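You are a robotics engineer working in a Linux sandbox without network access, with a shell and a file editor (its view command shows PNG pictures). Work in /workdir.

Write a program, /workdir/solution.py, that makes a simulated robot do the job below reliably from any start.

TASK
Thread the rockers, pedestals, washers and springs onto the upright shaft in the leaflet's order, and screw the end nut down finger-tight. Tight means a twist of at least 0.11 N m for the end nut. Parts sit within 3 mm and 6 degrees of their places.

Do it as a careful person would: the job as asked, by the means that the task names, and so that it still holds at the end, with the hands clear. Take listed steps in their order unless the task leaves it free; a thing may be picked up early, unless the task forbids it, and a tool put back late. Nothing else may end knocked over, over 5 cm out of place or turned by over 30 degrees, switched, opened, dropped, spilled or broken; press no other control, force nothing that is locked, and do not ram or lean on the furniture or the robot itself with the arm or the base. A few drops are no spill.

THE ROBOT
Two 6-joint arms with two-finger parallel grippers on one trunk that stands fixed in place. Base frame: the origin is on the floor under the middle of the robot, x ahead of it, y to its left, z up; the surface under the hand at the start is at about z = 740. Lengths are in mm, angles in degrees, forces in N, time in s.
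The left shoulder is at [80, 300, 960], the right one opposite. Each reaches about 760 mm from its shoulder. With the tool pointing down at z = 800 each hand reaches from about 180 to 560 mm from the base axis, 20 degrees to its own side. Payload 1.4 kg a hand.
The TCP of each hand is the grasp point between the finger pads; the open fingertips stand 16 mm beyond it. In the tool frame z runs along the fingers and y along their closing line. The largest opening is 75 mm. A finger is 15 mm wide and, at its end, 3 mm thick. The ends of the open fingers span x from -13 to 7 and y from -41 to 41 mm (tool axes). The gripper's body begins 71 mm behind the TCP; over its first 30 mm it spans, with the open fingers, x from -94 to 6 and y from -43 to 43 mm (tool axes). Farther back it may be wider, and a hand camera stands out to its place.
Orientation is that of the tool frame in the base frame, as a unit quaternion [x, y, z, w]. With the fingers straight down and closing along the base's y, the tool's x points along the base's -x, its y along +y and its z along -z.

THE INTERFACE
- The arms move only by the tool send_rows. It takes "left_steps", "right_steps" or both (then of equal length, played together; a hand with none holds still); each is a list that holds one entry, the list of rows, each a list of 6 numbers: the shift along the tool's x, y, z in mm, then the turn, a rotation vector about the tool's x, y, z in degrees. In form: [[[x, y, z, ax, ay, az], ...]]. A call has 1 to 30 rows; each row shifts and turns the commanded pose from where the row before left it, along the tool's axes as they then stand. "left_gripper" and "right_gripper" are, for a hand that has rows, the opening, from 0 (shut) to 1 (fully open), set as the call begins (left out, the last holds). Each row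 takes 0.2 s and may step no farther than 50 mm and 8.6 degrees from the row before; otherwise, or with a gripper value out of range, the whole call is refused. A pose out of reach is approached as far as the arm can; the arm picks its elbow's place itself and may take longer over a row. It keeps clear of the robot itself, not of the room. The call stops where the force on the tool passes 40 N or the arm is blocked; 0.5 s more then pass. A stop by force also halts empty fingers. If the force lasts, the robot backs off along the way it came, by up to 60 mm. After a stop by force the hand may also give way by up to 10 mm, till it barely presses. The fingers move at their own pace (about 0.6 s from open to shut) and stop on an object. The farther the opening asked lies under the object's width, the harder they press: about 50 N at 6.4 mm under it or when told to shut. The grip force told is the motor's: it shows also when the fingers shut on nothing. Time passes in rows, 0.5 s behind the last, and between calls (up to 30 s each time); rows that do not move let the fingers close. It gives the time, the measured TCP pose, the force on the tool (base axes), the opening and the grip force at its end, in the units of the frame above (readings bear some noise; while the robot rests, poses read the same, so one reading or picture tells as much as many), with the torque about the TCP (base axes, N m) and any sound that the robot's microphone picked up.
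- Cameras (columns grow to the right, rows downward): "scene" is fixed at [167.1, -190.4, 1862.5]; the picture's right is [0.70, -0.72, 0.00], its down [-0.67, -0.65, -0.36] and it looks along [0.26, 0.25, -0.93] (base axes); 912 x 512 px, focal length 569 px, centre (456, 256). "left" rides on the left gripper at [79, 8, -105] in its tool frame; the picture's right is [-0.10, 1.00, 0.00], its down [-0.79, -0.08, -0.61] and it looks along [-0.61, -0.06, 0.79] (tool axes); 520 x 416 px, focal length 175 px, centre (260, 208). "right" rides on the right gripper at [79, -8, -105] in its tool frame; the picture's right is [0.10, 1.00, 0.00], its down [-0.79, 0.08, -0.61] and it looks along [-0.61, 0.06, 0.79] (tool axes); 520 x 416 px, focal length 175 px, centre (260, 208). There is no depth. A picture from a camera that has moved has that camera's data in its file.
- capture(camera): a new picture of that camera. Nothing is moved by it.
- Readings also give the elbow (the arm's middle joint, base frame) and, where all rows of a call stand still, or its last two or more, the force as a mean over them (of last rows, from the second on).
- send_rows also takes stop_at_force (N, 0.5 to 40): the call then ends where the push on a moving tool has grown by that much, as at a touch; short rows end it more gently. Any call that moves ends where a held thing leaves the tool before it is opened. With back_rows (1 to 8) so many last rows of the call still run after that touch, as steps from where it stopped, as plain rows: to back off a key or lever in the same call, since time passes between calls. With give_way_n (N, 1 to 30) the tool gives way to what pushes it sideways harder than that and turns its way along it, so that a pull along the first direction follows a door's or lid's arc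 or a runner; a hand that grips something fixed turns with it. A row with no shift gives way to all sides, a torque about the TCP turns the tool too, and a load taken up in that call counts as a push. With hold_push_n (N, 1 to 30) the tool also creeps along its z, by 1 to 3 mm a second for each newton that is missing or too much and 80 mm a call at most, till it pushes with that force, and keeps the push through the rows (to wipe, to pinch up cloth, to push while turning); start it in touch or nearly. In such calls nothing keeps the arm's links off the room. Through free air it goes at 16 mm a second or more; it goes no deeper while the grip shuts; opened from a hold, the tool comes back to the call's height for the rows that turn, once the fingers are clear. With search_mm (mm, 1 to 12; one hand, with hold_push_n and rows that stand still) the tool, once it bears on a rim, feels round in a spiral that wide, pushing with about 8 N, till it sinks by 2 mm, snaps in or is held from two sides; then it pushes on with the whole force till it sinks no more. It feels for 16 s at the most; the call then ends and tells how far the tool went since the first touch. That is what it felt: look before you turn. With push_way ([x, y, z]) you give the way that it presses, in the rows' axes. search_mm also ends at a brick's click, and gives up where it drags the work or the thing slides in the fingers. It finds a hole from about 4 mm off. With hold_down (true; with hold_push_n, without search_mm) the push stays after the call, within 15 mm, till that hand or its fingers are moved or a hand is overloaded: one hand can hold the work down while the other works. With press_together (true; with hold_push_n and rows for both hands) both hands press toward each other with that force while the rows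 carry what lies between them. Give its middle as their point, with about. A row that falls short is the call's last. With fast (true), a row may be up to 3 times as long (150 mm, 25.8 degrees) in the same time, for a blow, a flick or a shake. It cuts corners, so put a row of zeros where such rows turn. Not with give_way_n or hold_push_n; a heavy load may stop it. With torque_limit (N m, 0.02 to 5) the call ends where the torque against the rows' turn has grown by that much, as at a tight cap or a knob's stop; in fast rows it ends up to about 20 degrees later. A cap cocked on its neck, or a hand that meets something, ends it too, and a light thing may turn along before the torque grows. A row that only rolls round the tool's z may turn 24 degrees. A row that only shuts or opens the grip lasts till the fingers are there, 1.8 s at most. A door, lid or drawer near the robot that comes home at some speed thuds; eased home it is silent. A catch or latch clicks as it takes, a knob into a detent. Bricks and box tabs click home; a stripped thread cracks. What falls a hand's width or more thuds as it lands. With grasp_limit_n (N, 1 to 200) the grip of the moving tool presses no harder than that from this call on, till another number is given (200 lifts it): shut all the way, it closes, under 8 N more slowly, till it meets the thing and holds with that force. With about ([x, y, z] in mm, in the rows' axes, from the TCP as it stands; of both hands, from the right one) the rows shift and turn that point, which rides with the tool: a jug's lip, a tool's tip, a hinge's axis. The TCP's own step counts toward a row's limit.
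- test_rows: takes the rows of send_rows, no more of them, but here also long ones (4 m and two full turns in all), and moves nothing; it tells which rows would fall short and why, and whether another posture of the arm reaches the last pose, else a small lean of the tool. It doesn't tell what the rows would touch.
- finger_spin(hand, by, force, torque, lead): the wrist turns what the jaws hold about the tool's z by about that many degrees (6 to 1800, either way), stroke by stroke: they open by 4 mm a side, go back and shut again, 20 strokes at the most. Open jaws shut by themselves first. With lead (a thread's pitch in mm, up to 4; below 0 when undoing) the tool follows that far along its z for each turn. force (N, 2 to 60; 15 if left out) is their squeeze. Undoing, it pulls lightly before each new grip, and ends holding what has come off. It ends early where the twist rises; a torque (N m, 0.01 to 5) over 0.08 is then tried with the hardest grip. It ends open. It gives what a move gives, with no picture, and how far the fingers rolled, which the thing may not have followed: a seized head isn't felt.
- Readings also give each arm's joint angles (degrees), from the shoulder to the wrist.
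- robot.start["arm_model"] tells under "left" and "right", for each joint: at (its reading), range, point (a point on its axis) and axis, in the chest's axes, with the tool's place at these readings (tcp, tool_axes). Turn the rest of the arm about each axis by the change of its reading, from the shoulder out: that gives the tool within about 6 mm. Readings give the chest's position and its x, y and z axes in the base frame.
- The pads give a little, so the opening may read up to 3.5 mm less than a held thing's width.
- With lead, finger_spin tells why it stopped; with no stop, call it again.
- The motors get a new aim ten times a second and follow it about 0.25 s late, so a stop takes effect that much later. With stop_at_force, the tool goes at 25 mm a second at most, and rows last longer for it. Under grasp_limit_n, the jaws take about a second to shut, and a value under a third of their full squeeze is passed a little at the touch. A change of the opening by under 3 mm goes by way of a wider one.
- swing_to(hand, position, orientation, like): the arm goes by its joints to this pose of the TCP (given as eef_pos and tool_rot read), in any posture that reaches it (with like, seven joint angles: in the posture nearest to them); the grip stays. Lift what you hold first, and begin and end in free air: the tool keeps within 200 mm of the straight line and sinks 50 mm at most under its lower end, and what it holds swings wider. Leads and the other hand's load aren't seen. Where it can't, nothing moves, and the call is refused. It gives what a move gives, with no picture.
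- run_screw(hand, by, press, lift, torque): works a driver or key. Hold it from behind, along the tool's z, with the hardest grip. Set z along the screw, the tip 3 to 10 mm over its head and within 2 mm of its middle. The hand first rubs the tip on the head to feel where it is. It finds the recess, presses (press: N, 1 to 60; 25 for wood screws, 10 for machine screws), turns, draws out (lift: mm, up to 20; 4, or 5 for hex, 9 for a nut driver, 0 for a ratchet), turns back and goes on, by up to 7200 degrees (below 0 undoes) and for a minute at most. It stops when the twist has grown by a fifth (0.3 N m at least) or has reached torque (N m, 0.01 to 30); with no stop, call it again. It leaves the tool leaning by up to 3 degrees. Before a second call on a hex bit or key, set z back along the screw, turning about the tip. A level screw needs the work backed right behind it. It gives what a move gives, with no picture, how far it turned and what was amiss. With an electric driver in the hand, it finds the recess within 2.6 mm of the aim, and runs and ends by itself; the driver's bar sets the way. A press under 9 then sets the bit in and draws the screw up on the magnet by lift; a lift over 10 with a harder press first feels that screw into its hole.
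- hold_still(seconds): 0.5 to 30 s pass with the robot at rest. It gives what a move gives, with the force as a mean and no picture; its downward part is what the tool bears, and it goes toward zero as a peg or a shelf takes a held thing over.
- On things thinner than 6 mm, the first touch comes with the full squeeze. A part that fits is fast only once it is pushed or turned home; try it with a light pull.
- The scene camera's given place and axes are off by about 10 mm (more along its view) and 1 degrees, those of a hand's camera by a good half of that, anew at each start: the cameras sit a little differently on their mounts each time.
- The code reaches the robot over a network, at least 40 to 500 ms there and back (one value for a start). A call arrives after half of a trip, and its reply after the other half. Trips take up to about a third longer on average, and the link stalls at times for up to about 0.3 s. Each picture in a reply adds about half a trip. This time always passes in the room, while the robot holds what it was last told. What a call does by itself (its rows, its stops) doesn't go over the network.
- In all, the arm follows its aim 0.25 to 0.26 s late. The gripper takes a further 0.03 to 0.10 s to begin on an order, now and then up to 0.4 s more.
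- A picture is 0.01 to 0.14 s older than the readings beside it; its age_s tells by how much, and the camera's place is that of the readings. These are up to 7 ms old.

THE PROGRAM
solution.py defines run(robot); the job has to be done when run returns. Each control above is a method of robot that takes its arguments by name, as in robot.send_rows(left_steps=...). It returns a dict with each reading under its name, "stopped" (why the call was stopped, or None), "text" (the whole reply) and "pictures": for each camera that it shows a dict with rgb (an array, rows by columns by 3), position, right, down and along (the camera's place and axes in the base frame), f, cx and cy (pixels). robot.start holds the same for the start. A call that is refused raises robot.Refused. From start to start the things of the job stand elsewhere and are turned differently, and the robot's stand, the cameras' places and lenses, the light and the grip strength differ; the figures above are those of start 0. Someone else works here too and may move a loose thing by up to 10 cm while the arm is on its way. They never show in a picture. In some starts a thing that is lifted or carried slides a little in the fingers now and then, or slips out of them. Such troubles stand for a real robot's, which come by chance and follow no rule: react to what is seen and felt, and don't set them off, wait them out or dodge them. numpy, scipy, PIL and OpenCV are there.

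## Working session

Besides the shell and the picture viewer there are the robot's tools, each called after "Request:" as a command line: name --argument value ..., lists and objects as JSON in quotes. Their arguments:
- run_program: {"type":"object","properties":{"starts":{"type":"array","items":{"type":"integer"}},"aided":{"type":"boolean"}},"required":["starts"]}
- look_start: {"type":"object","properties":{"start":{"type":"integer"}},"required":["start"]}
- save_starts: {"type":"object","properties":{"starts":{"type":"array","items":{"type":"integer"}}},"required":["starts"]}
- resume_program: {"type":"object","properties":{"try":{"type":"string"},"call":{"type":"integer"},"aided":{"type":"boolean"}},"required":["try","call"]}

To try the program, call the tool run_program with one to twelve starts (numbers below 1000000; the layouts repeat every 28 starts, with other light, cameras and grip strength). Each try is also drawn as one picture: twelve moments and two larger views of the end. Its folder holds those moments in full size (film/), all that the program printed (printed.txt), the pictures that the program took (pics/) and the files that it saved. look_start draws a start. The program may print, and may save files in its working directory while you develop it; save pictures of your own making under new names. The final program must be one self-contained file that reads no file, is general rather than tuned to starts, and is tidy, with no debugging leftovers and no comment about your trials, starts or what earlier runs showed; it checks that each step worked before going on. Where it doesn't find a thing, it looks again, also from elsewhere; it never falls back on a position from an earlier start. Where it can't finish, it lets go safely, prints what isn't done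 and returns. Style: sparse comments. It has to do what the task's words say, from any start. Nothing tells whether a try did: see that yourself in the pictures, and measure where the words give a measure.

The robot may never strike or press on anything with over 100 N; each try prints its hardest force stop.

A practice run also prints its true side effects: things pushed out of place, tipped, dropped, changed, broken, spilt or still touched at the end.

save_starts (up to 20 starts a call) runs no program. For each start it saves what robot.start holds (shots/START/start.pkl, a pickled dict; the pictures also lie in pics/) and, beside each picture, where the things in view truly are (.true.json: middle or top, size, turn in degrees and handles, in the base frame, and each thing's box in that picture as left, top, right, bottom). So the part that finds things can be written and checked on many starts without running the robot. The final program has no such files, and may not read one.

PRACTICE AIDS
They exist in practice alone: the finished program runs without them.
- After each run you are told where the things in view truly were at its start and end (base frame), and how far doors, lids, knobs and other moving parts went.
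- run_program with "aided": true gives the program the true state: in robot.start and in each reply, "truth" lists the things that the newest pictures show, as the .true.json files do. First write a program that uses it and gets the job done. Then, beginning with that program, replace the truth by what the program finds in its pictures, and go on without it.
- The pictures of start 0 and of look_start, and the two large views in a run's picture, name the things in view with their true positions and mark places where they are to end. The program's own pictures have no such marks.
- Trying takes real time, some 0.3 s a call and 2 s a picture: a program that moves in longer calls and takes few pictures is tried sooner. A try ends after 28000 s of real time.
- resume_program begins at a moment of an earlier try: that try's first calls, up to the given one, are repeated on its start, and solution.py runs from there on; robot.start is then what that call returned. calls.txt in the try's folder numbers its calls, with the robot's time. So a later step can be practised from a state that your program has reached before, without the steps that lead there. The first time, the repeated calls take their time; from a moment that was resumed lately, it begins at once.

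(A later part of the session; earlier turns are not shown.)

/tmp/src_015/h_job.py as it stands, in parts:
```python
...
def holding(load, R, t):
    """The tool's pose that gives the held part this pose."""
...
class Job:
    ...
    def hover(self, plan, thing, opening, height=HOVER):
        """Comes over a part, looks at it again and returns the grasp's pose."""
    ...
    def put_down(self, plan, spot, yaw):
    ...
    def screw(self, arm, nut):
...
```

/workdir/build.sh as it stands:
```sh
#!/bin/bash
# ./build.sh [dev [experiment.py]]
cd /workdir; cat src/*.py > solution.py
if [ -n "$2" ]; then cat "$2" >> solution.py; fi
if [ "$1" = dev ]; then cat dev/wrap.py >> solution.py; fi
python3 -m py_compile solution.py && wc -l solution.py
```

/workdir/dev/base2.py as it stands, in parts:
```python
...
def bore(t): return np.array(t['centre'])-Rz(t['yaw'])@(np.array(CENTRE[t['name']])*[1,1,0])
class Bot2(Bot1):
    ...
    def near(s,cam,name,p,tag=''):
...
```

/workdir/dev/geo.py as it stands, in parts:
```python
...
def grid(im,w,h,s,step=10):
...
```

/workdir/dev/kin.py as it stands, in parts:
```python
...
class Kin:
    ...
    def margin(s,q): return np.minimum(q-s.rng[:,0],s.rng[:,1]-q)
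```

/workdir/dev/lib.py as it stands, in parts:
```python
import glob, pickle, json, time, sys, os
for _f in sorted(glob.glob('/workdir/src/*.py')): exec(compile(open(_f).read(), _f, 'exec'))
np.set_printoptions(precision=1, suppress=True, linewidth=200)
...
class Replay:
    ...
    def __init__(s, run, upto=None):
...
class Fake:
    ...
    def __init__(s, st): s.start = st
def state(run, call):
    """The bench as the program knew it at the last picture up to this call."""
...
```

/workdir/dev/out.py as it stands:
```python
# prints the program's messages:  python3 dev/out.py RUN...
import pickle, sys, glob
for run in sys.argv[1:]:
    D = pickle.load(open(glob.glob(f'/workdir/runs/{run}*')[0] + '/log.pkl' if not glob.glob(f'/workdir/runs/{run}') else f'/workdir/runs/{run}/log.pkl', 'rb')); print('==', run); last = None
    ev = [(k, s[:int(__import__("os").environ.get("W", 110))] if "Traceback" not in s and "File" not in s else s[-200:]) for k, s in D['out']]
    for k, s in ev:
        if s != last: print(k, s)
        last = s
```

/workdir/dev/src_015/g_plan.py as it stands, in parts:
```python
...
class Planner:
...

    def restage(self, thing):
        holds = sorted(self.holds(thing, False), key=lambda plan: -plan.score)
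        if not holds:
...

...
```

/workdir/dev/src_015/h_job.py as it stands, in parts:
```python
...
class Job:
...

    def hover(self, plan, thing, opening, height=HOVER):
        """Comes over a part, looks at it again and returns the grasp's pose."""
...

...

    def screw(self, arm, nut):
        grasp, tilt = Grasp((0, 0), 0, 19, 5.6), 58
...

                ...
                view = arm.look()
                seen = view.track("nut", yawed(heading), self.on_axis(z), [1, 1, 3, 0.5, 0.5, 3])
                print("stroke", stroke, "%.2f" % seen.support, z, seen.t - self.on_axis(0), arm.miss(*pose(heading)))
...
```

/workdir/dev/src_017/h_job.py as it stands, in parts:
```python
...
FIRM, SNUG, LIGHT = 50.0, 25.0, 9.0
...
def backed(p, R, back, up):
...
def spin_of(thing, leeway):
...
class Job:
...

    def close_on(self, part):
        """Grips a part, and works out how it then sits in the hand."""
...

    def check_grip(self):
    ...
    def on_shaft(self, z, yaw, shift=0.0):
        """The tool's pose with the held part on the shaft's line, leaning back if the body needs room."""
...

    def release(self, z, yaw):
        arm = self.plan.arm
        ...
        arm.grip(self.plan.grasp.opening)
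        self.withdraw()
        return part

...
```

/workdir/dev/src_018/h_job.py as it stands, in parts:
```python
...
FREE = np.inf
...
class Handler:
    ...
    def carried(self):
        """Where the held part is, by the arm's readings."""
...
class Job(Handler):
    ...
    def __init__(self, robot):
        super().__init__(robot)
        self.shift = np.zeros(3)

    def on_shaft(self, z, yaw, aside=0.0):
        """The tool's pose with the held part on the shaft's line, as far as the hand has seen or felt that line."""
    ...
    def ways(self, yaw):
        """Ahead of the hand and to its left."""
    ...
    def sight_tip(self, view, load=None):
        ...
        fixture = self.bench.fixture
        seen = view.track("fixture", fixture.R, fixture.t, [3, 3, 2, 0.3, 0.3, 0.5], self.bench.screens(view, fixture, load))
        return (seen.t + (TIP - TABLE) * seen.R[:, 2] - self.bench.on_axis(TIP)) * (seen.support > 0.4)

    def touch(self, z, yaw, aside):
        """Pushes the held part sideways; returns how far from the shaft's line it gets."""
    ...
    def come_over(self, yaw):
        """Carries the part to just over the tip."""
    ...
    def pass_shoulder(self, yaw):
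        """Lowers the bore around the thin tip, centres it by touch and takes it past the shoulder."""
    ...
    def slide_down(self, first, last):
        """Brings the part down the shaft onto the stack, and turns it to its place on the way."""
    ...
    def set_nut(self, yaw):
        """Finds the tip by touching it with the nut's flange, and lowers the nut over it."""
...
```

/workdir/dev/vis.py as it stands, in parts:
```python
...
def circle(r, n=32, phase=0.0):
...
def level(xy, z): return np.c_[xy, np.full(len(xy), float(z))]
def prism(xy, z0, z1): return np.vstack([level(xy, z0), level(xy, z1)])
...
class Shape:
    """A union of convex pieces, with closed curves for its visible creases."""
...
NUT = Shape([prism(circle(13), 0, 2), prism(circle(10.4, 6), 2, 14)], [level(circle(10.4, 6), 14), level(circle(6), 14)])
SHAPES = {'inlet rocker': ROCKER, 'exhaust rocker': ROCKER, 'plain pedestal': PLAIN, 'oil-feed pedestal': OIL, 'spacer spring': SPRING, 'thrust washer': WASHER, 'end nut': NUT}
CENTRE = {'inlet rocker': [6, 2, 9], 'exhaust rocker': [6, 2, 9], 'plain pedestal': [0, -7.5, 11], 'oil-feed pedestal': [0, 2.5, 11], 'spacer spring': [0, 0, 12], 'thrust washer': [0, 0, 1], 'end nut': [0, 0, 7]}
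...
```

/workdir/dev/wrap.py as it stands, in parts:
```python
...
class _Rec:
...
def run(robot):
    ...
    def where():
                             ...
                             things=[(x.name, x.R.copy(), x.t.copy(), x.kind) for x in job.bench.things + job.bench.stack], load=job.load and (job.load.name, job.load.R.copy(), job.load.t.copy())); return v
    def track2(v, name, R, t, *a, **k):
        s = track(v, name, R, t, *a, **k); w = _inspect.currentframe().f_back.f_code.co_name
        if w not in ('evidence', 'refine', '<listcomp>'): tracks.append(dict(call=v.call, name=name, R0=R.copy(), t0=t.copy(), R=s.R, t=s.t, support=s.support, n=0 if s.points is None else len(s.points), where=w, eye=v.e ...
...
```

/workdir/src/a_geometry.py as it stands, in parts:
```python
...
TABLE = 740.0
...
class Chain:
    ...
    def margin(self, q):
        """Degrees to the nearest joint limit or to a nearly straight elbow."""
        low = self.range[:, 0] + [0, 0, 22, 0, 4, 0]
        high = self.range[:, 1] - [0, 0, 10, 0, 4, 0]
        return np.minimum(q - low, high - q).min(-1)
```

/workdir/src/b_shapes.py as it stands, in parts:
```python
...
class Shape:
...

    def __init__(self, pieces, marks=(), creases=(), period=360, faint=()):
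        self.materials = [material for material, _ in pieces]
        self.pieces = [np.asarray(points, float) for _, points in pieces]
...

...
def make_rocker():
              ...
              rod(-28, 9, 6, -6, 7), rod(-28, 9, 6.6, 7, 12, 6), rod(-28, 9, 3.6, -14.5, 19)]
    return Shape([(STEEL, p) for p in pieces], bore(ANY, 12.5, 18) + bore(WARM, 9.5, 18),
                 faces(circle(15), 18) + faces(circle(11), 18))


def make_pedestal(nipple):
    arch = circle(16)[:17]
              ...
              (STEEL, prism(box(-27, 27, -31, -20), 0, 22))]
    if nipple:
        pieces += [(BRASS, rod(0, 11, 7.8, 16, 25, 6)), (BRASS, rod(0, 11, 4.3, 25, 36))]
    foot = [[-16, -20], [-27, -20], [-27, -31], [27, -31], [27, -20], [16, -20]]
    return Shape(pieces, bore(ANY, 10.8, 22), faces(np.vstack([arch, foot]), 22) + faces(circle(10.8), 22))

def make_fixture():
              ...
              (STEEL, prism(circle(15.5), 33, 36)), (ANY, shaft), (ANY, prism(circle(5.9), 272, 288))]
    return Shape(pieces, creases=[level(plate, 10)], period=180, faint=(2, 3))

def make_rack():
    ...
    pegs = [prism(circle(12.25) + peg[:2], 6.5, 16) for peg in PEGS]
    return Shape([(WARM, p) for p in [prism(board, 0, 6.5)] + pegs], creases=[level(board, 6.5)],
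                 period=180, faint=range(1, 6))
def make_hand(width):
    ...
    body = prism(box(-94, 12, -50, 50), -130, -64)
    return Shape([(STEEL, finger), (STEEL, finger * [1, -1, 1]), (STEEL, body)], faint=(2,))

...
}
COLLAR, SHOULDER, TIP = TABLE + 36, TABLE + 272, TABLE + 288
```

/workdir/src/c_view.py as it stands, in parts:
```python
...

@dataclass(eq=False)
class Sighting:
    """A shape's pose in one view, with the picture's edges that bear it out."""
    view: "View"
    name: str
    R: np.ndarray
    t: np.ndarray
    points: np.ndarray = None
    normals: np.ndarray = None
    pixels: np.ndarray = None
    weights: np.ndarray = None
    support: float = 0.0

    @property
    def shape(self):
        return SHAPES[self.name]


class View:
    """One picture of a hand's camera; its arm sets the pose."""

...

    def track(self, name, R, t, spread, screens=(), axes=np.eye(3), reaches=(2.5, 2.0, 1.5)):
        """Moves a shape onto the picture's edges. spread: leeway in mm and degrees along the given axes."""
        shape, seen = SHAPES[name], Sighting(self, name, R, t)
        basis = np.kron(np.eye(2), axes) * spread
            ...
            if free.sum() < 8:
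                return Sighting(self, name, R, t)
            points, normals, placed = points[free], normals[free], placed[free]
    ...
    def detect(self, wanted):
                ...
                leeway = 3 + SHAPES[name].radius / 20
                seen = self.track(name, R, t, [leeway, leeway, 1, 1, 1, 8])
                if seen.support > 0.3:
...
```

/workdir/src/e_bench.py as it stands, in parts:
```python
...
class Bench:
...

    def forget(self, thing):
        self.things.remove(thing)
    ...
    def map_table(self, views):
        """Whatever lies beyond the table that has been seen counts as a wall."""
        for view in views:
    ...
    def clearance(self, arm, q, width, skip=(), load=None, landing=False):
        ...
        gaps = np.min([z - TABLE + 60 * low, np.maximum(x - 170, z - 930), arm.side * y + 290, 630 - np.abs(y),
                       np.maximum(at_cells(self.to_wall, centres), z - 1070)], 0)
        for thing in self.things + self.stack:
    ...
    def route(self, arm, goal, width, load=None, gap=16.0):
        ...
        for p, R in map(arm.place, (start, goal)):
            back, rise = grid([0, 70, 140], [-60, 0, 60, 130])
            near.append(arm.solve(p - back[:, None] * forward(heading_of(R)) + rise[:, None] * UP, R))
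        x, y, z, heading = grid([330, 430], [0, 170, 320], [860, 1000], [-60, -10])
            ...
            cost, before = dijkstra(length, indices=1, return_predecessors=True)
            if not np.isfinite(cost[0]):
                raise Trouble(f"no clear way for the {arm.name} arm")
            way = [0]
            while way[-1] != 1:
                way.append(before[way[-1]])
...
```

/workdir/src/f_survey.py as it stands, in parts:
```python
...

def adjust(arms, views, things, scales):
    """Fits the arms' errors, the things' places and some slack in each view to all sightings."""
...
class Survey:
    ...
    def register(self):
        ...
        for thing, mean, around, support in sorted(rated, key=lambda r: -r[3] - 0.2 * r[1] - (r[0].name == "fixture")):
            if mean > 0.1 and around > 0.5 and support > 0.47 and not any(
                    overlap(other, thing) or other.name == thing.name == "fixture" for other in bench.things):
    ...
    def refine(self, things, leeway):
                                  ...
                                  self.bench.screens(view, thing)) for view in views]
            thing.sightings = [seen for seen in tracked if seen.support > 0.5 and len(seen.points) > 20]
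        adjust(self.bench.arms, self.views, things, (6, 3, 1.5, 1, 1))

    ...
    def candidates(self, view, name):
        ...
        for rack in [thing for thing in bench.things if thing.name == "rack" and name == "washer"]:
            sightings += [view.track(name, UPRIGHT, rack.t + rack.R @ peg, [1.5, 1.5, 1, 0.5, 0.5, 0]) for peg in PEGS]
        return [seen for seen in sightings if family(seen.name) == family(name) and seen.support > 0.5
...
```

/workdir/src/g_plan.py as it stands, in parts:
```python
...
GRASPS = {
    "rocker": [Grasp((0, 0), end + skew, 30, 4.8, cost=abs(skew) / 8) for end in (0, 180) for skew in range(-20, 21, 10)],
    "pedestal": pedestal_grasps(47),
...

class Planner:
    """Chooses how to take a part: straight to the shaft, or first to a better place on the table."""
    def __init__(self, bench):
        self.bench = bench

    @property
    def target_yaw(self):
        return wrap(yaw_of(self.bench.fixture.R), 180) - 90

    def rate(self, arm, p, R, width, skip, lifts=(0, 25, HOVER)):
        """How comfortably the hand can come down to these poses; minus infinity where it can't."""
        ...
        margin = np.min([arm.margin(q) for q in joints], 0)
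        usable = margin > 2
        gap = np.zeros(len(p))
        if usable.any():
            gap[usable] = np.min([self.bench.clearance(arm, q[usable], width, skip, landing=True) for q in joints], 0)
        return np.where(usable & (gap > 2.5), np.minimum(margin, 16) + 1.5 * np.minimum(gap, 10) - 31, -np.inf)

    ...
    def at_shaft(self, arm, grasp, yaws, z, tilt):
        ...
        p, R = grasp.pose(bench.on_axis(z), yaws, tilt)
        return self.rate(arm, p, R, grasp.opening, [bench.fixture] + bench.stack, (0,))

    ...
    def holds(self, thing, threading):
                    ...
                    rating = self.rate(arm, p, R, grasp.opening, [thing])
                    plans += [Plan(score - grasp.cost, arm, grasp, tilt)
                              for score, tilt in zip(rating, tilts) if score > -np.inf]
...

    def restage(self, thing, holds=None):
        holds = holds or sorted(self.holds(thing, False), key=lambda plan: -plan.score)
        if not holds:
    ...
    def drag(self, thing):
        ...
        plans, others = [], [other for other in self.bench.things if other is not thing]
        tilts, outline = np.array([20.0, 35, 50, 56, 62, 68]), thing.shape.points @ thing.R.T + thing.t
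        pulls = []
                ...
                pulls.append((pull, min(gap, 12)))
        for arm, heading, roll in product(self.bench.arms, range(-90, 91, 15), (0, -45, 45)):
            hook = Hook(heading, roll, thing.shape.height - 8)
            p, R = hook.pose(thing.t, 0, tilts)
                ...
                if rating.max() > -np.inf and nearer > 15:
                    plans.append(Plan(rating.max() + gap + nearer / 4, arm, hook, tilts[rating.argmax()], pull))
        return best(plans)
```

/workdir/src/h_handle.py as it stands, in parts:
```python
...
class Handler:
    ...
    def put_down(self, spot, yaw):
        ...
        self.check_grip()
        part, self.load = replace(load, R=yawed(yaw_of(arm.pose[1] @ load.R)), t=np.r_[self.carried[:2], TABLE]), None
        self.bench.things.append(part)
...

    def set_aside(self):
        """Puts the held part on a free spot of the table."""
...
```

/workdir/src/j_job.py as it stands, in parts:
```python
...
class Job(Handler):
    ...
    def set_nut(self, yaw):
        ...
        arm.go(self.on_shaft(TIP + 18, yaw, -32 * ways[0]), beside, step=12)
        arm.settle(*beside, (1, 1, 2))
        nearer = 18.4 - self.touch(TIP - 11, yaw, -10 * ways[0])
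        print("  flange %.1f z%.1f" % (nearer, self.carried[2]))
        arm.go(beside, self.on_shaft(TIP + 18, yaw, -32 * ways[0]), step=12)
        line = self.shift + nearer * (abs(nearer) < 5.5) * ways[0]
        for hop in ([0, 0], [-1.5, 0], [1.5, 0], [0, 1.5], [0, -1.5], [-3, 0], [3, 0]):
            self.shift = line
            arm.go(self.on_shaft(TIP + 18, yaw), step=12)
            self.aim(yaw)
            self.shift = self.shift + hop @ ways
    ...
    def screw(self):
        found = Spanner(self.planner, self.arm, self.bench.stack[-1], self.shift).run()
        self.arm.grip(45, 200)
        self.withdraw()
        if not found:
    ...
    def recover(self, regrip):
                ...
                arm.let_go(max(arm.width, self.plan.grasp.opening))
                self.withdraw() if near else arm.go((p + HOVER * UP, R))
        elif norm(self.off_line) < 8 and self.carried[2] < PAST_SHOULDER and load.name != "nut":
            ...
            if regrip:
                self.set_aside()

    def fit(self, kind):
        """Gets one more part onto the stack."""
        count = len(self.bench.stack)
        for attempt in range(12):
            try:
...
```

```bash
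cd /workdir; export OMP_NUM_THREADS=1; for r in 019_start7 019_start27 019_start17; do W=100 python3 dev/out.py $r | grep -E "==|(rocker|pedestal) s[0-9]" | cut -c1-70; done; python3 dev/yaws.py 019_start7 019_start27 | cut -c1-140
```

```text
== 019_start7
80 inlet rocker s0.77 [-0.8 -0.3  0.9] 4.4
89 inlet rocker s0.77 [ 0.2 -0.2  0.9] -0.1
130 plain pedestal s0.80 [0.4 1.4 2.9] 2.2
162 exhaust rocker s0.74 [0.5 0.1 0.3] -1.6
291 inlet rocker s0.79 [-0.3  0.3  1.2] 2.9
300 inlet rocker s0.83 [0.1 0.3 1.3] 0.6
345 oil pedestal s0.57 [0.  0.6 2.9] 4.8
354 oil pedestal s0.62 [ 0.5 -0.4  3.5] -14.9
363 oil pedestal s0.61 [ 0.4 -0.3  2.8] -16.5
376 oil pedestal s0.82 [0.7 0.6 3.6] 10.9
407 exhaust rocker s0.74 [1.1 0.  1.4] 3.2
416 exhaust rocker s0.77 [ 0.6 -0.2  1.3] 6.1
425 exhaust rocker s0.75 [1.2 0.4 1.5] 3.1
434 exhaust rocker s0.69 [0.8 0.2 1.5] 1.2
586 inlet rocker s0.65 [0.1 0.2 1.2] -1.1
650 plain pedestal s0.70 [ 1.  -0.7  4. ] 3.8
659 plain pedestal s0.67 [ 1.  -1.2  4.2] -3.9
669 plain pedestal s0.54 [ 0.2 -0.3  3.3] -1.0
698 exhaust rocker s0.70 [0.9 0.3 0.6] -1.5
== 019_start27
83 inlet rocker s0.59 [-0.6  0.3 -0.3] -2.7
114 plain pedestal s0.79 [-0.3  0.9  1.2] -0.8
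137 exhaust rocker s0.71 [-0.   0.1 -0.1] -2.1
261 inlet rocker s0.64 [ 0.  -0.   0.1] 0.1
302 oil pedestal s0.65 [0.4 0.1 1.5] -0.5
340 exhaust rocker s0.75 [1.  0.1 0.6] 0.5
457 inlet rocker s0.58 [0.9 0.8 0.3] -0.3
515 plain pedestal s0.66 [0.7 0.2 2. ] 0.0
556 exhaust rocker s0.73 [ 0.6 -0.1  1.2] -2.8
== 019_start17
95 inlet rocker s0.74 [0.2 0.5 0.8] -4.8
105 inlet rocker s0.72 [0.3 0.3 0.7] -1.4
137 plain pedestal s0.78 [-0.1  1.1  2. ] 0.4
168 exhaust rocker s0.82 [-0.2  0.1  0.5] -0.4
307 inlet rocker s0.74 [-0.1  0.1  1.3] -6.2
318 inlet rocker s0.72 [-0.1  0.4  1.2] -0.6
377 oil pedestal s0.73 [0.5 0.  1.7] -1.7
406 exhaust rocker s0.83 [0.2 0.2 0.8] -1.5
== 019_start7
85 0 inlet ro -87.0 -> -91.0 square>go inlet rocker
296 6 inlet ro -88.0 -> -91.0 square>go inlet rocker
350 7 oil-feed -89.0 -> -95.0 square>go oil pedestal
358 7 oil-feed -95.0 -> -103.0 square>close_on>grip None
359 7 oil-feed -103.0 -> -89.0 square>go oil pedestal
370 7 oil-feed -89.0 -> -96.0 square>close_on>grip None
371 7 oil-feed -96.0 -> -80.0 square>go oil pedestal
411 8 exhaust  -86.0 -> -80.0 square>close_on>grip None
412 8 exhaust  -80.0 -> -83.0 square>go exhaust rocker
421 8 exhaust  -83.0 -> -87.0 square>go exhaust rocker
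654 13 plain pe -89.0 -> -93.0 square>close_on>grip None
655 13 plain pe -93.0 -> -96.0 square>go plain pedestal
665 13 plain pe -96.0 -> -94.0 square>go plain pedestal
694 14 exhaust  -76.0 -> -90.0 _t>thread>slide_down>go exhaust rocker
{0: -91.0, 1: -88.0, 14: -90.0, 2: -91.0, 6: -91.0, 7: -80.0, 8: -87.0, 12: -91.0, 13: -94.0}
== 019_start27
135 2 exhaust  -90.0 -> -92.0 _t>thread>release>let_go>grip None
548 8 exhaust  -89.0 -> -91.0 _t>thread>slide_down>pivot>go exhaust rocker
548 14 exhaust  -120.0 -> -123.0 _t>thread>slide_down>pivot>go exhaust rocker
552 14 exhaust  -123.0 -> -93.0 _t>thread>slide_down>go exhaust rocker
{0: -92.0, 1: -90.0, 2: -92.0, 6: -90.0, 7: -90.0, 8: -91.0, 12: -89.0, 13: -90.0, 14: -93.0}
```

```bash
cd /workdir; cp -r src dev/src_019; python3 - <<'E'
import re
def sub(f, a, b, n=1):
    s = open(f).read(); assert s.count(a) >= 1, (f, a); assert n is None or s.count(a) == n, (f, a, s.count(a)); open(f, 'w').write(s.replace(a, b))
A,B,C,D,Eb,F,G,H,I,J = ['src/'+x+'.py' for x in 'a_geometry b_shapes c_view d_arm e_bench f_survey g_plan h_handle i_nut j_job'.split()]
# reach
sub(A, '''        """Degrees to the nearest joint limit or to a nearly straight elbow."""
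        low = self.range[:, 0] + [0, 0, 22, 0, 4, 0]
        high = self.range[:, 1] - [0, 0, 10, 0, 4, 0]
        return np.minimum(q - low, high - q).min(-1)''', '''        """Degrees to the nearest joint limit, or the millimetres of reach that the elbow has left."""
        upper, fore = np.diff(self.point[1:4], axis=0)
        bend = np.radians(q[..., 2] - self.at[2] + angle_about(self.axis[1], upper, fore))
        reach = (norm(upper) + norm(fore)) * (1 - np.cos(bend / 2))
        low, high = self.range[:, 0] + [0, 0, 0, 0, 4, 0], self.range[:, 1] - [0, 0, 10, 0, 4, 0]
        return np.minimum(np.minimum(q - low, high - q).min(-1), reach - 0.1)''')
# shapes carry their names; track takes a shape
sub(B, '''    def __init__(self, pieces, marks=(), creases=(), period=360, faint=()):
        self.materials''', '''    def __init__(self, name, pieces, marks=(), creases=(), period=360, faint=()):
        self.name, self.materials''')
sub(B, "self.name, self.materials = [material for material, _ in pieces]", "self.name, self.materials = name, [material for material, _ in pieces]")
sub(B, 'return Shape([(STEEL, p) for p in pieces], bore(ANY, 12.5', 'return Shape("rocker", [(STEEL, p) for p in pieces], bore(ANY, 12.5')
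sub(B, 'def make_pedestal(nipple):', 'def make_pedestal(name):')
sub(B, '    if nipple:\n', '    if name == "oil pedestal":\n')
sub(B, 'return Shape(pieces, bore(ANY, 10.8, 22)', 'return Shape(name, pieces, bore(ANY, 10.8, 22)')
sub(B, 'return Shape(pieces, creases=[level(plate', 'return Shape("fixture", pieces, creases=[level(plate')
sub(B, 'return Shape([(WARM, p)', 'return Shape("rack", [(WARM, p)')
sub(B, 'return Shape([(STEEL, finger)', 'return Shape("hand", [(STEEL, finger)')
s = open(B).read(); i = s.index('SHAPES = {'); j = s.index('COLLAR, SHOULDER')
open(B, 'w').write(s[:i] + '''SHAPES = {shape.name: shape for shape in (
    make_rocker(), make_pedestal("pedestal"), make_pedestal("oil pedestal"),
    Shape("spring", [(GREEN, prism(circle(13), 0, 24.6))], bore(ANY, 9, 24.6), period=0),
    Shape("washer", [(COPPER, prism(circle(16), 0, 2))], bore(ANY, 10.5, 2), faces(circle(10), 2), period=0),
    Shape("nut", [(BRASS, prism(circle(13), 0, 2)), (BRASS, prism(HEX, 2, 15))], bore(ANY, 5.5, 15),
          [level(HEX, 15)] + faces(circle(5.6), 15), period=60),
    make_fixture(), make_rack())}
''' + s[j:])
sub(C, '''    view: "View"
    name: str
''', '''    view: "View"
    shape: Shape
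''')
sub(C, '''    def shape(self):
        return SHAPES[self.name]''', '''    def name(self):
        return self.shape.name''')
sub(C, 'def track(self, name, R, t', 'def track(self, shape, R, t')
sub(C, 'shape, seen = SHAPES[name], Sighting(self, name, R, t)', 'seen = Sighting(self, shape, R, t)')
sub(C, 'return Sighting(self, name, R, t)', 'return Sighting(self, shape, R, t)')
sub(C, 'self.track(name, R', 'self.track(SHAPES[name], R')
for f in (F, H, J):
    s = open(f).read(); s = re.sub(r'track\((thing|seen|load|part)\.name,', r'track(\1.shape,', s); open(f, 'w').write(s)
sub(F, 'view.track(name, UPRIGHT', 'view.track(SHAPES[name], UPRIGHT')
sub(I, 'view.track("nut", ', 'view.track(self.nut.shape, ')
sub(J, 'view.track("fixture", ', 'view.track(fixture.shape, ')
# wall and route
sub(Eb, "np.maximum(at_cells(self.to_wall, centres), z - 1070)], 0)", "np.maximum(at_cells(self.to_wall, centres) + 0.3 * (z - TABLE), z - 1070)], 0)")
sub(Eb, '"""Whatever lies beyond the table that has been seen counts as a wall."""', '"""Whatever lies beyond the table that has been seen counts as a wall that leans back like the leaflet."""')
sub(Eb, '''            back, rise = grid([0, 70, 140], [-60, 0, 60, 130])
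            near.append(arm.solve(p - back[:, None] * forward(heading_of(R)) + rise[:, None] * UP, R))''',
'''            steps = np.column_stack(grid([0, -70, -140], [0] if gap > 10 else [-45, 0, 45], [-60, 0, 60, 130]))
            near.append(arm.solve(p + steps @ yawed(heading_of(R)).T, R))''')
sub(Eb, '''            if not np.isfinite(cost[0]):
                raise''', '''            if not np.isfinite(cost[0]):
                if gap > 5:
                    return self.route(arm, goal, width, load, gap / 2)
                raise''')
# phantoms
sub(F, "if mean > 0.1 and around > 0.5 and support > 0.47 and not any(", "if mean > 0.1 and around > 0.5 and support > 0.47 and bench.within_reach(thing.t) and not any(")
sub(F, "seen.support > 0.5\n                and not any(overlap", "seen.support > 0.5\n                and bench.within_reach(seen.t) and not any(overlap")
sub(Eb, '''    def forget(self, thing):''', '''    def within_reach(self, spot):
        return min(norm((spot - arm.chain.point[0])[:2]) for arm in self.arms) < 780

    def forget(self, thing):''')
# planner
sub(G, '''        self.bench = bench

    @property
    def target_yaw''', '''        self.bench, self.tried, self.gap = bench, [], 2.5

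    @property
    def target_yaw''')
sub(G, "def rate(self, arm, p, R, width, skip, lifts=(0, 25, HOVER)):", "def rate(self, arm, p, R, width, skip, lifts=(0, 25, HOVER), least=2.0):")
sub(G, "usable = margin > 2\n", "usable = margin > least\n")
sub(G, "        return np.where(usable & (gap > 2.5), np.minimum(margin, 16) + 1.5 * np.minimum(gap, 10) - 31, -np.inf)",
'''        repeats = sum((norm(p - spot) < 12) & (np.abs(wrap(heading_of(R) - heading_of(axes))) < 8)
                      for user, spot, axes in self.tried if user is arm)
        rating = np.minimum(margin, 16) + 1.5 * np.minimum(gap, 10) - 31 - 6 * repeats
        return np.where(usable & (gap > self.gap), rating, -np.inf)''')
sub(G, "[bench.fixture] + bench.stack, (0,))", "[bench.fixture] + bench.stack, (0,), 6.0)")
sub(G, '''    def restage(self, thing, holds=None):
        holds = holds or sorted(''', '''    def restage(self, thing):
        holds = sorted(''')
sub(G, "np.array([20.0, 35, 50, 56, 62, 68])", "np.array([20.0, 35, 50, 56, 59, 62, 65])")
sub(G, "product(self.bench.arms, range(-90, 91, 15), (0, -45, 45))", "product(self.bench.arms, range(-90, 91, 10), (0, -50, 50))")
sub(G, "hook = Hook(heading, roll, thing.shape.height - 8)", "hook = Hook(heading, roll, thing.shape.height - (5 if thing.name == \"nut\" else 8))")
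E
grep -n "track(" src/*.py | cut -c1-140; sed -i 's/def track2(v, name, R, t/def track2(v, shape, R, t/; s/s = track(v, name, R, t, \*a, \*\*k);/s = track(v, shape, R, t, *a, **k); name = shape.name;/' dev/wrap.py
export OMP_NUM_THREADS=1; cat > /tmp/s.py <<'E'
exec(open('/workdir/dev/lib.py').read())
D,b = state('019_start3',751)
print([b.arms[0].chain.margin(np.array([0,27,q,0,90,0.])).round(1).item() for q in (10,13.8,20,24,30,34,44)])
b.things=[t for t in b.things if t.name!='pedestal']
pl=Planner(b); nut=[t for t in b.things if t.name=='nut'][0]
for pl.gap in (2.5,0,-3):
    t0=time.time(); p=pl.drag(nut); print(p and (p.score,p.arm.name,p.grasp,p.tilt,p.goal), time.time()-t0)
for arm in b.arms:
  for name in ('rocker','pedestal','washer','nut'):
    print(arm.name,name,[ [round(float(pl.course(arm,name,g,t)[0]),0) for g in GRASPS[name][:{'rocker':10}.get(name,1)]] for t in (44,52)])
E
python3 /tmp/s.py 2>&1 | tail -70
```

```text
src/c_view.py:161:    def track(self, shape, R, t, spread, screens=(), axes=np.eye(3), reaches=(2.5, 2.0, 1.5)):
src/c_view.py:244:                seen = self.track(SHAPES[name], R, t, [leeway, leeway, 1, 1, 1, 8])
src/f_survey.py:80:            support = view.track(thing.shape, thing.R, thing.t, [2, 2, 1, 0.5, 0.5, 3], reaches=(1.5,)).support if edges 
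src/f_survey.py:153:            tracked = [view.track(thing.shape, thing.R, thing.t, [leeway, leeway, 2, 0.7, 0.7, leeway],
src/f_survey.py:164:                seen = kept.track(thing.shape, thing.R, thing.t, [3, 3, 1.5, 0.6, 0.6, 2], bench.screens(view, thing, lo
src/f_survey.py:209:            sightings += [view.track(SHAPES[name], UPRIGHT, rack.t + rack.R @ peg, [1.5, 1.5, 1, 0.5, 0.5, 0]) for peg i
src/f_survey.py:218:        seen = view.track(seen.shape, yawed(yaw_of(seen.R)), t, [4, 4, 1, 0.5, 0.5, 5])
src/h_handle.py:48:        seen = view.track(thing.shape, thing.R, thing.t, [leeway, leeway, 1, 0.6, 0.6, spin_of(thing, 4)],
src/h_handle.py:100:        firm, slid = (view.track(load.shape, R @ load.R, p + R @ load.t, spread, axes=yawed(heading_of(R)))
src/i_nut.py:35:        seen = max((view.track(self.nut.shape, yawed(self.heading), self.nut.t + self.shift + up * UP, [0.7, 0.7, 0.6, 0.5, 
src/j_job.py:34:        seen = view.track(fixture.shape, fixture.R, fixture.t, [3, 3, 2, 0.3, 0.3, 0.5], bench.screens(view, fixture, self.l
src/j_job.py:179:        return max((view.track(part.shape, yawed(turn) @ part.R, part.t, [1, 1, 1.5, 0.5, 0.5, spin_of(part, 2.5)], screens
[0.2, -0.1, 0.7, 2.0, 5.1, 7.9, 17.8]
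None 0.24276447296142578
None 0.2039048671722412
(np.float64(-6.357694163648148), 'right', Hook(heading=60, roll=-50, tips=np.float64(10.0), opening=0.0), np.float64(59.0), array([-49.5, -49.5,   0. ])) 0.3402841091156006
left rocker [[-inf, -inf, -inf, -inf, -inf, -inf, -inf, -inf, -inf, -inf], [-inf, -inf, -inf, -9.0, -8.0, -inf, -inf, -inf, -inf, -inf]]
left pedestal [[-9.0], [-0.0]]
left washer [[-inf], [0.0]]
left nut [[-inf], [0.0]]
right rocker [[-inf, -inf, -inf, -inf, -inf, -inf, -inf, -inf, -inf, -inf], [-inf, -inf, -inf, -inf, -inf, -15.0, -inf, -inf, -inf, -inf]]
right pedestal [[-inf], [-1.0]]
right washer [[-inf], [-0.0]]
right nut [[-inf], [-6.0]]
```

```bash
cd /workdir; cat > dev/ed.py <<'E'
import re
def sub(f, a, b, n=1):
    s = open(f).read(); assert s.count(a) >= 1, (f, a); assert n is None or s.count(a) == n, (f, a, s.count(a)); open(f, 'w').write(s.replace(a, b))
def between(f, a, b, new):
    s = open(f).read(); i = s.index(a); j = s.index(b, i) if b else len(s); open(f, 'w').write(s[:i] + new + s[j:])
A,B,C,D,Eb,F,G,H,I,J = ['/workdir/src/'+x+'.py' for x in 'a_geometry b_shapes c_view d_arm e_bench f_survey g_plan h_handle i_nut j_job'.split()]
E
python3 - <<'E'
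exec(open('/workdir/dev/ed.py').read())
between(G, '@dataclass\nclass Plan:', 'class Planner:', '''@dataclass
class Plan:
    """How to take a thing. The goal is a place and a yaw on the table, or for a hook the pull; none means the shaft."""
    score: float
    thing: Thing
    arm: Arm
    grasp: Grasp
    tilt: float
    goal: tuple = None

    @property
    def pose(self):
        return self.grasp.pose(self.thing.t, yaw_of(self.thing.R), self.tilt)


def best(plans):
    return max(filter(None, plans), key=lambda plan: plan.score, default=None)


''')
sub(G, "Plan(score - grasp.cost, arm, grasp, tilt)", "Plan(score - grasp.cost, thing, arm, grasp, tilt)")
sub(G, "Plan(rating.max() + gap + nearer / 4, arm, hook", "Plan(rating.max() + gap + nearer / 4, thing, arm, hook")
open(G, 'a').write('''
    def choose(self, parts):
        """The best next move for any of these parts; with less room to spare if there is none."""
        for self.gap in (2.5, -0.5, -3.5):
            plan = best(map(self.direct, parts))
            if plan is None or (plan.score < -18 and not self.tried and plan.thing.name != "washer"):
                plan = best(map(self.restage, parts)) or plan or best(map(self.drag, parts))
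            if plan is not None:
                self.tried.append((plan.arm, *plan.pose))
                return plan
        return None
''')
sub(G, "Grasp((0, 0), end + skew, 30, 4.8, cost=abs(skew) / 8) for end in (0, 180) for skew in range(-20, 21, 10)],",
       "Grasp((0, 0), end + skew, 30, 4.8 + 0.18 * max(skew, 0) * (end == 0), cost=abs(skew) / 8)\n               for end in (0, 180) for skew in range(-20, 21, 10)],")
between(H, '    def hover(self', '    def close_on(self', '''    def hover(self, height, least):
        """Comes over the plan's part and corrects its place by a picture."""
        bench, arm, thing = self.bench, self.arm, self.plan.thing
        bench.travel(arm, *backed(*self.plan.pose, 0, height), self.plan.grasp.opening)
        view = arm.look()
        self.survey.learn(view)
        leeway = 1.5 if thing.t[2] > TABLE else 3.5
        seen = view.track(thing.shape, thing.R, thing.t, [leeway, leeway, 1, 0.6, 0.6, spin_of(thing, 4)],
                          bench.screens(view, thing))
        bench.forget(thing)
        if seen.support < least:
            self.survey.seek(thing)
            raise Trouble(f"the {thing.kind} is not where it was")
        # One low picture tells the distance less well than all the earlier ones.
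        ray = unit((seen.t - view.eye) * [1, 1, 0])
        spot = seen.t - ray * np.clip((seen.t - thing.t) @ ray, -5, 5) * (1 if thing.sightings else 0.5)
        self.plan.thing = Thing(thing.name, yawed(yaw_of(seen.R)), np.r_[spot[:2], thing.t[2]], kind=thing.kind)
        bench.things.append(self.plan.thing)

    def pick(self, least):
        self.hover(HOVER, least)
        part, (p, R) = self.plan.thing, self.plan.pose
        self.arm.lower(p, R)
        self.arm.settle(p, R, (1.3, 1.3, 1.5))
        held = self.close_on(part)
        self.bench.forget(part)
        self.arm.go((p + 12 * UP, R), (p + HOVER * UP, R))
        if not held:
            self.survey.seek(part)
            raise Trouble(f"the fingers didn't close on the {part.kind}")
        self.check_grip()

''')
sub(H, "t=np.r_[self.carried[:2], TABLE]), None", "t=np.r_[self.carried[:2], spot[2]]), None")
between(H, '    def set_aside(self', None, '''    def put_back(self):
        self.put_down(self.plan.thing.t, yaw_of(self.plan.thing.R))

    def drag(self, least):
        self.hover(45, least)
        arm, part, pull, (p, R) = self.arm, self.plan.thing, self.plan.goal, self.plan.pose
        arm.lower(p + 14 * UP, R, 8)
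        arm.settle(p + 14 * UP, R, (1, 1, 2))
        self.bench.forget(part)
        arm.go((p, R), step=5)
        arm.go((p + pull, R), step=8)
        moved = replace(part, t=part.t + (arm.pose[0] - p) * [1, 1, 0])
        arm.go((p + pull + 25 * UP, R), (p + pull + HOVER * UP, R))
        self.survey.seek(moved)

    def fetch(self, kind, attempt):
        """One move toward having a part of this kind in the hand, held so that it goes onto the shaft."""
        bench = self.bench
        parts = [thing for thing in bench.things if thing.kind == kind]
        if not parts:
            self.survey.seek(Thing(shape_name(kind), UPRIGHT, bench.on_axis(TABLE), kind=kind))
            raise Trouble(f"no {kind} is to be seen")
        plan, least = self.planner.choose(parts), 0.42 if attempt < 4 else 0.25
        if plan is None:
            bench.forget(parts[0])
            self.survey.seek(parts[0])
            raise Trouble(f"the {kind} can't be reached")
        print("drag" if isinstance(plan.grasp, Hook) else "direct" if plan.goal is None else "restage", kind, plan.thing.t, plan.arm.name, plan.grasp.heading, plan.tilt, "%.0f" % plan.score, self.planner.gap)
        self.plan = plan
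        if isinstance(plan.grasp, Hook):
            self.drag(least)
        else:
            self.pick(least)
            if plan.goal is not None:
                self.put_down(*plan.goal)
''')
sub(F, '''def adjust(arms''', '''def shape_name(kind):
    return kind if kind in SHAPES else family(kind)


def adjust(arms''')
sub(Eb, '''    def within_reach(self''', '''    def assembly(self, without):
        """The fixture and the stack as one shape, about the shaft's foot."""
        foot = self.fixture.t
        return Shape("assembly", [(ANY, piece @ thing.R.T + thing.t - foot) for thing in [self.fixture] + self.stack
                                  if thing is not without for piece in thing.shape.pieces], faint=self.fixture.shape.faint)

    def within_reach(self''')
sub(J, '''        arm.settle(*beside, (1, 1, 2))
        nearer = 18.4 - self.touch(TIP - 11, yaw, -10 * ways[0])
        print("  flange %.1f z%.1f" % (nearer, self.carried[2]))
''', '''        arm.settle(*beside, (1, 1, 2))
        for _ in range(3):
            nearer = 18.4 - self.touch(TIP - 11, yaw, -10 * ways[0])
            print("  flange %.1f z%.1f" % (nearer, self.carried[2]))
            if SHOULDER + 1.5 < self.carried[2] < TIP - 3.5:
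                break
            arm.trim(*beside, (0, 0, 0.8))
            arm.go(beside)
''')
between(J, '    def release(self', '    def screw(self', '''    @property
    def held(self):
        p, R = self.arm.pose
        return replace(self.load, R=R @ self.load.R, t=p + R @ self.load.t)

    def sight(self, part, turns=(0, -7, 7, -14, 14)):
        """Looks at a part on the shaft, and measures it against the shaft and the parts below it."""
        view, below, foot = self.arm.look(), self.bench.assembly(part), self.bench.fixture.t
        base = view.track(below, UPRIGHT, foot + self.shift, [2.5, 2.5, 2.5, 0.3, 0.3, 0.3], [(part.shape, part.R, part.t)])
        t, screens = base.t + (part.t[2] - TABLE) * base.R[:, 2], [(below, base.R, base.t)]
        tries = [view.track(part.shape, yawed(turn) @ part.R, t, [0.4, 0.4, 1.5, 0.8, 0.8, spin_of(part, 2.5)], screens)
                 for turn in (turns if part.shape.period else (0,))]
        seen = max(tries, key=lambda seen: seen.support - 0.003 * abs(yaw_of(seen.R @ part.R.T)))
        print(" ", part.kind, "s%.2f" % seen.support, "b%.2f" % base.support, base.t - foot, seen.t - t, "%.1f" % self.skew(seen), "was %.1f" % self.skew(part))
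        return seen

    def skew(self, part):
        return wrap(yaw_of(part.R) - self.planner.target_yaw)

    def align(self):
        """Turns the held part on the stack until a picture shows it pointing as in the leaflet."""
        arm, load = self.arm, self.load
        for _ in range(3):
            seen = self.sight(self.held)
            if seen.support > 0.4:
                R = arm.pose[1]
                load.R = R.T @ yawed(self.skew(seen) - self.skew(self.held)) @ R @ load.R
            if abs(self.skew(self.held)) < 1.8:
                return
            self.shift = self.shift + self.off_line
            end = self.on_shaft(self.bench.top + 0.5, self.planner.target_yaw)
            arm.go(end, step=5)
            arm.settle(*end, (FREE, FREE, FREE), 2)
            self.check_grip()

    def release(self):
        """Leaves the held part on the shaft."""
        part = self.held
        part.R, part.t = yawed(yaw_of(part.R)), self.bench.on_axis(part.t[2] if part.name == "nut" else self.bench.top)
        self.bench.stack.append(part)
        self.last, self.load = self.load, None
        self.arm.let_go(self.plan.grasp.opening + 8)
        p, R = self.arm.pose
        self.arm.go((p + 12 * UP, R), (p + 26 * UP, R), step=20)

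    def withdraw(self, up=0.0):
        p, R = self.arm.pose
        self.arm.go(backed(p, R, 0, up + 0.5), backed(p, R, 55, up + 14), backed(p, R, 65, up + 45), step=20)

    def thread(self):
        """Takes the held part over the tip and leaves it on the stack."""
        plan = self.plan
        first, last, tilt = self.planner.course(plan.arm, self.load.name, plan.grasp, plan.tilt)[1]
        self.come_over(first)
        if self.load.name == "nut":
            self.set_nut(first)
        else:
            self.pass_shoulder(first)
            self.slide_down(first, last, tilt)
        if self.load.name == "rocker":
            self.align()
        self.release()

    def askew(self, part):
        """Whether two pictures agree that the part is turned too far."""
        p, R = self.arm.pose
        skews = []
        for back in (0, 25):
            if back:
                self.arm.go(backed(p, R, back, 14))
            seen = self.sight(part, np.arange(-35, 36, 7))
            skews.append(self.skew(seen))
            if not part.shape.period or seen.support < 0.4 or abs(skews[-1]) < 4.5:
                return False
        part.R = yawed(yaw_of(seen.R))
        return abs(skews[0] - skews[1]) < 4

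    def square(self):
        """Checks the top part, and takes it again if it doesn't point as in the leaflet."""
        arm, stack = self.arm, self.bench.stack
        for _ in range(2):
            part = stack[-1]
            if not self.askew(part):
                break
            p, R = holding(self.last, part.R, part.t + self.shift)
            arm.go((p + 26 * UP, R), step=12)
            arm.lower(p, R)
            arm.settle(p, R, (1.3, 1.3, 1.5))
            arm.grip(0, FIRM if part.name != "rocker" else SNUG)
            stack.pop()
            self.load = self.last
            self.check_grip()
            self.align()
            self.release()
        self.withdraw()

''')
sub(J, '''        self.arm.grip(45, 200)
        self.withdraw()''', '''        self.arm.grip(45, 200)
        self.withdraw(26)''')
sub(J, '''        found = Spanner(''', '''        self.withdraw()
        found = Spanner(''')
sub(J, "self.withdraw() if near", "self.withdraw(26) if near", 2)
sub(J, "self.set_aside()", "self.put_back()", 2)
sub(J, "        count = len(self.bench.stack)\n", "        count, self.planner.tried = len(self.bench.stack), []\n")
sub(J, "        self.shift = np.zeros(3)\n\n    def on_shaft", "        self.shift, self.last = np.zeros(3), None\n\n    def on_shaft")
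E
cat > dev/exp_survey.py <<'E'


ORDER_RUN = []
def _run(self):
    self.survey.run()
    print("missing", self.survey.missing())
    self.bench.arms[1].look()
Job.run = _run
E
./build.sh dev dev/exp_survey.py
```

```text
2074 solution.py
```

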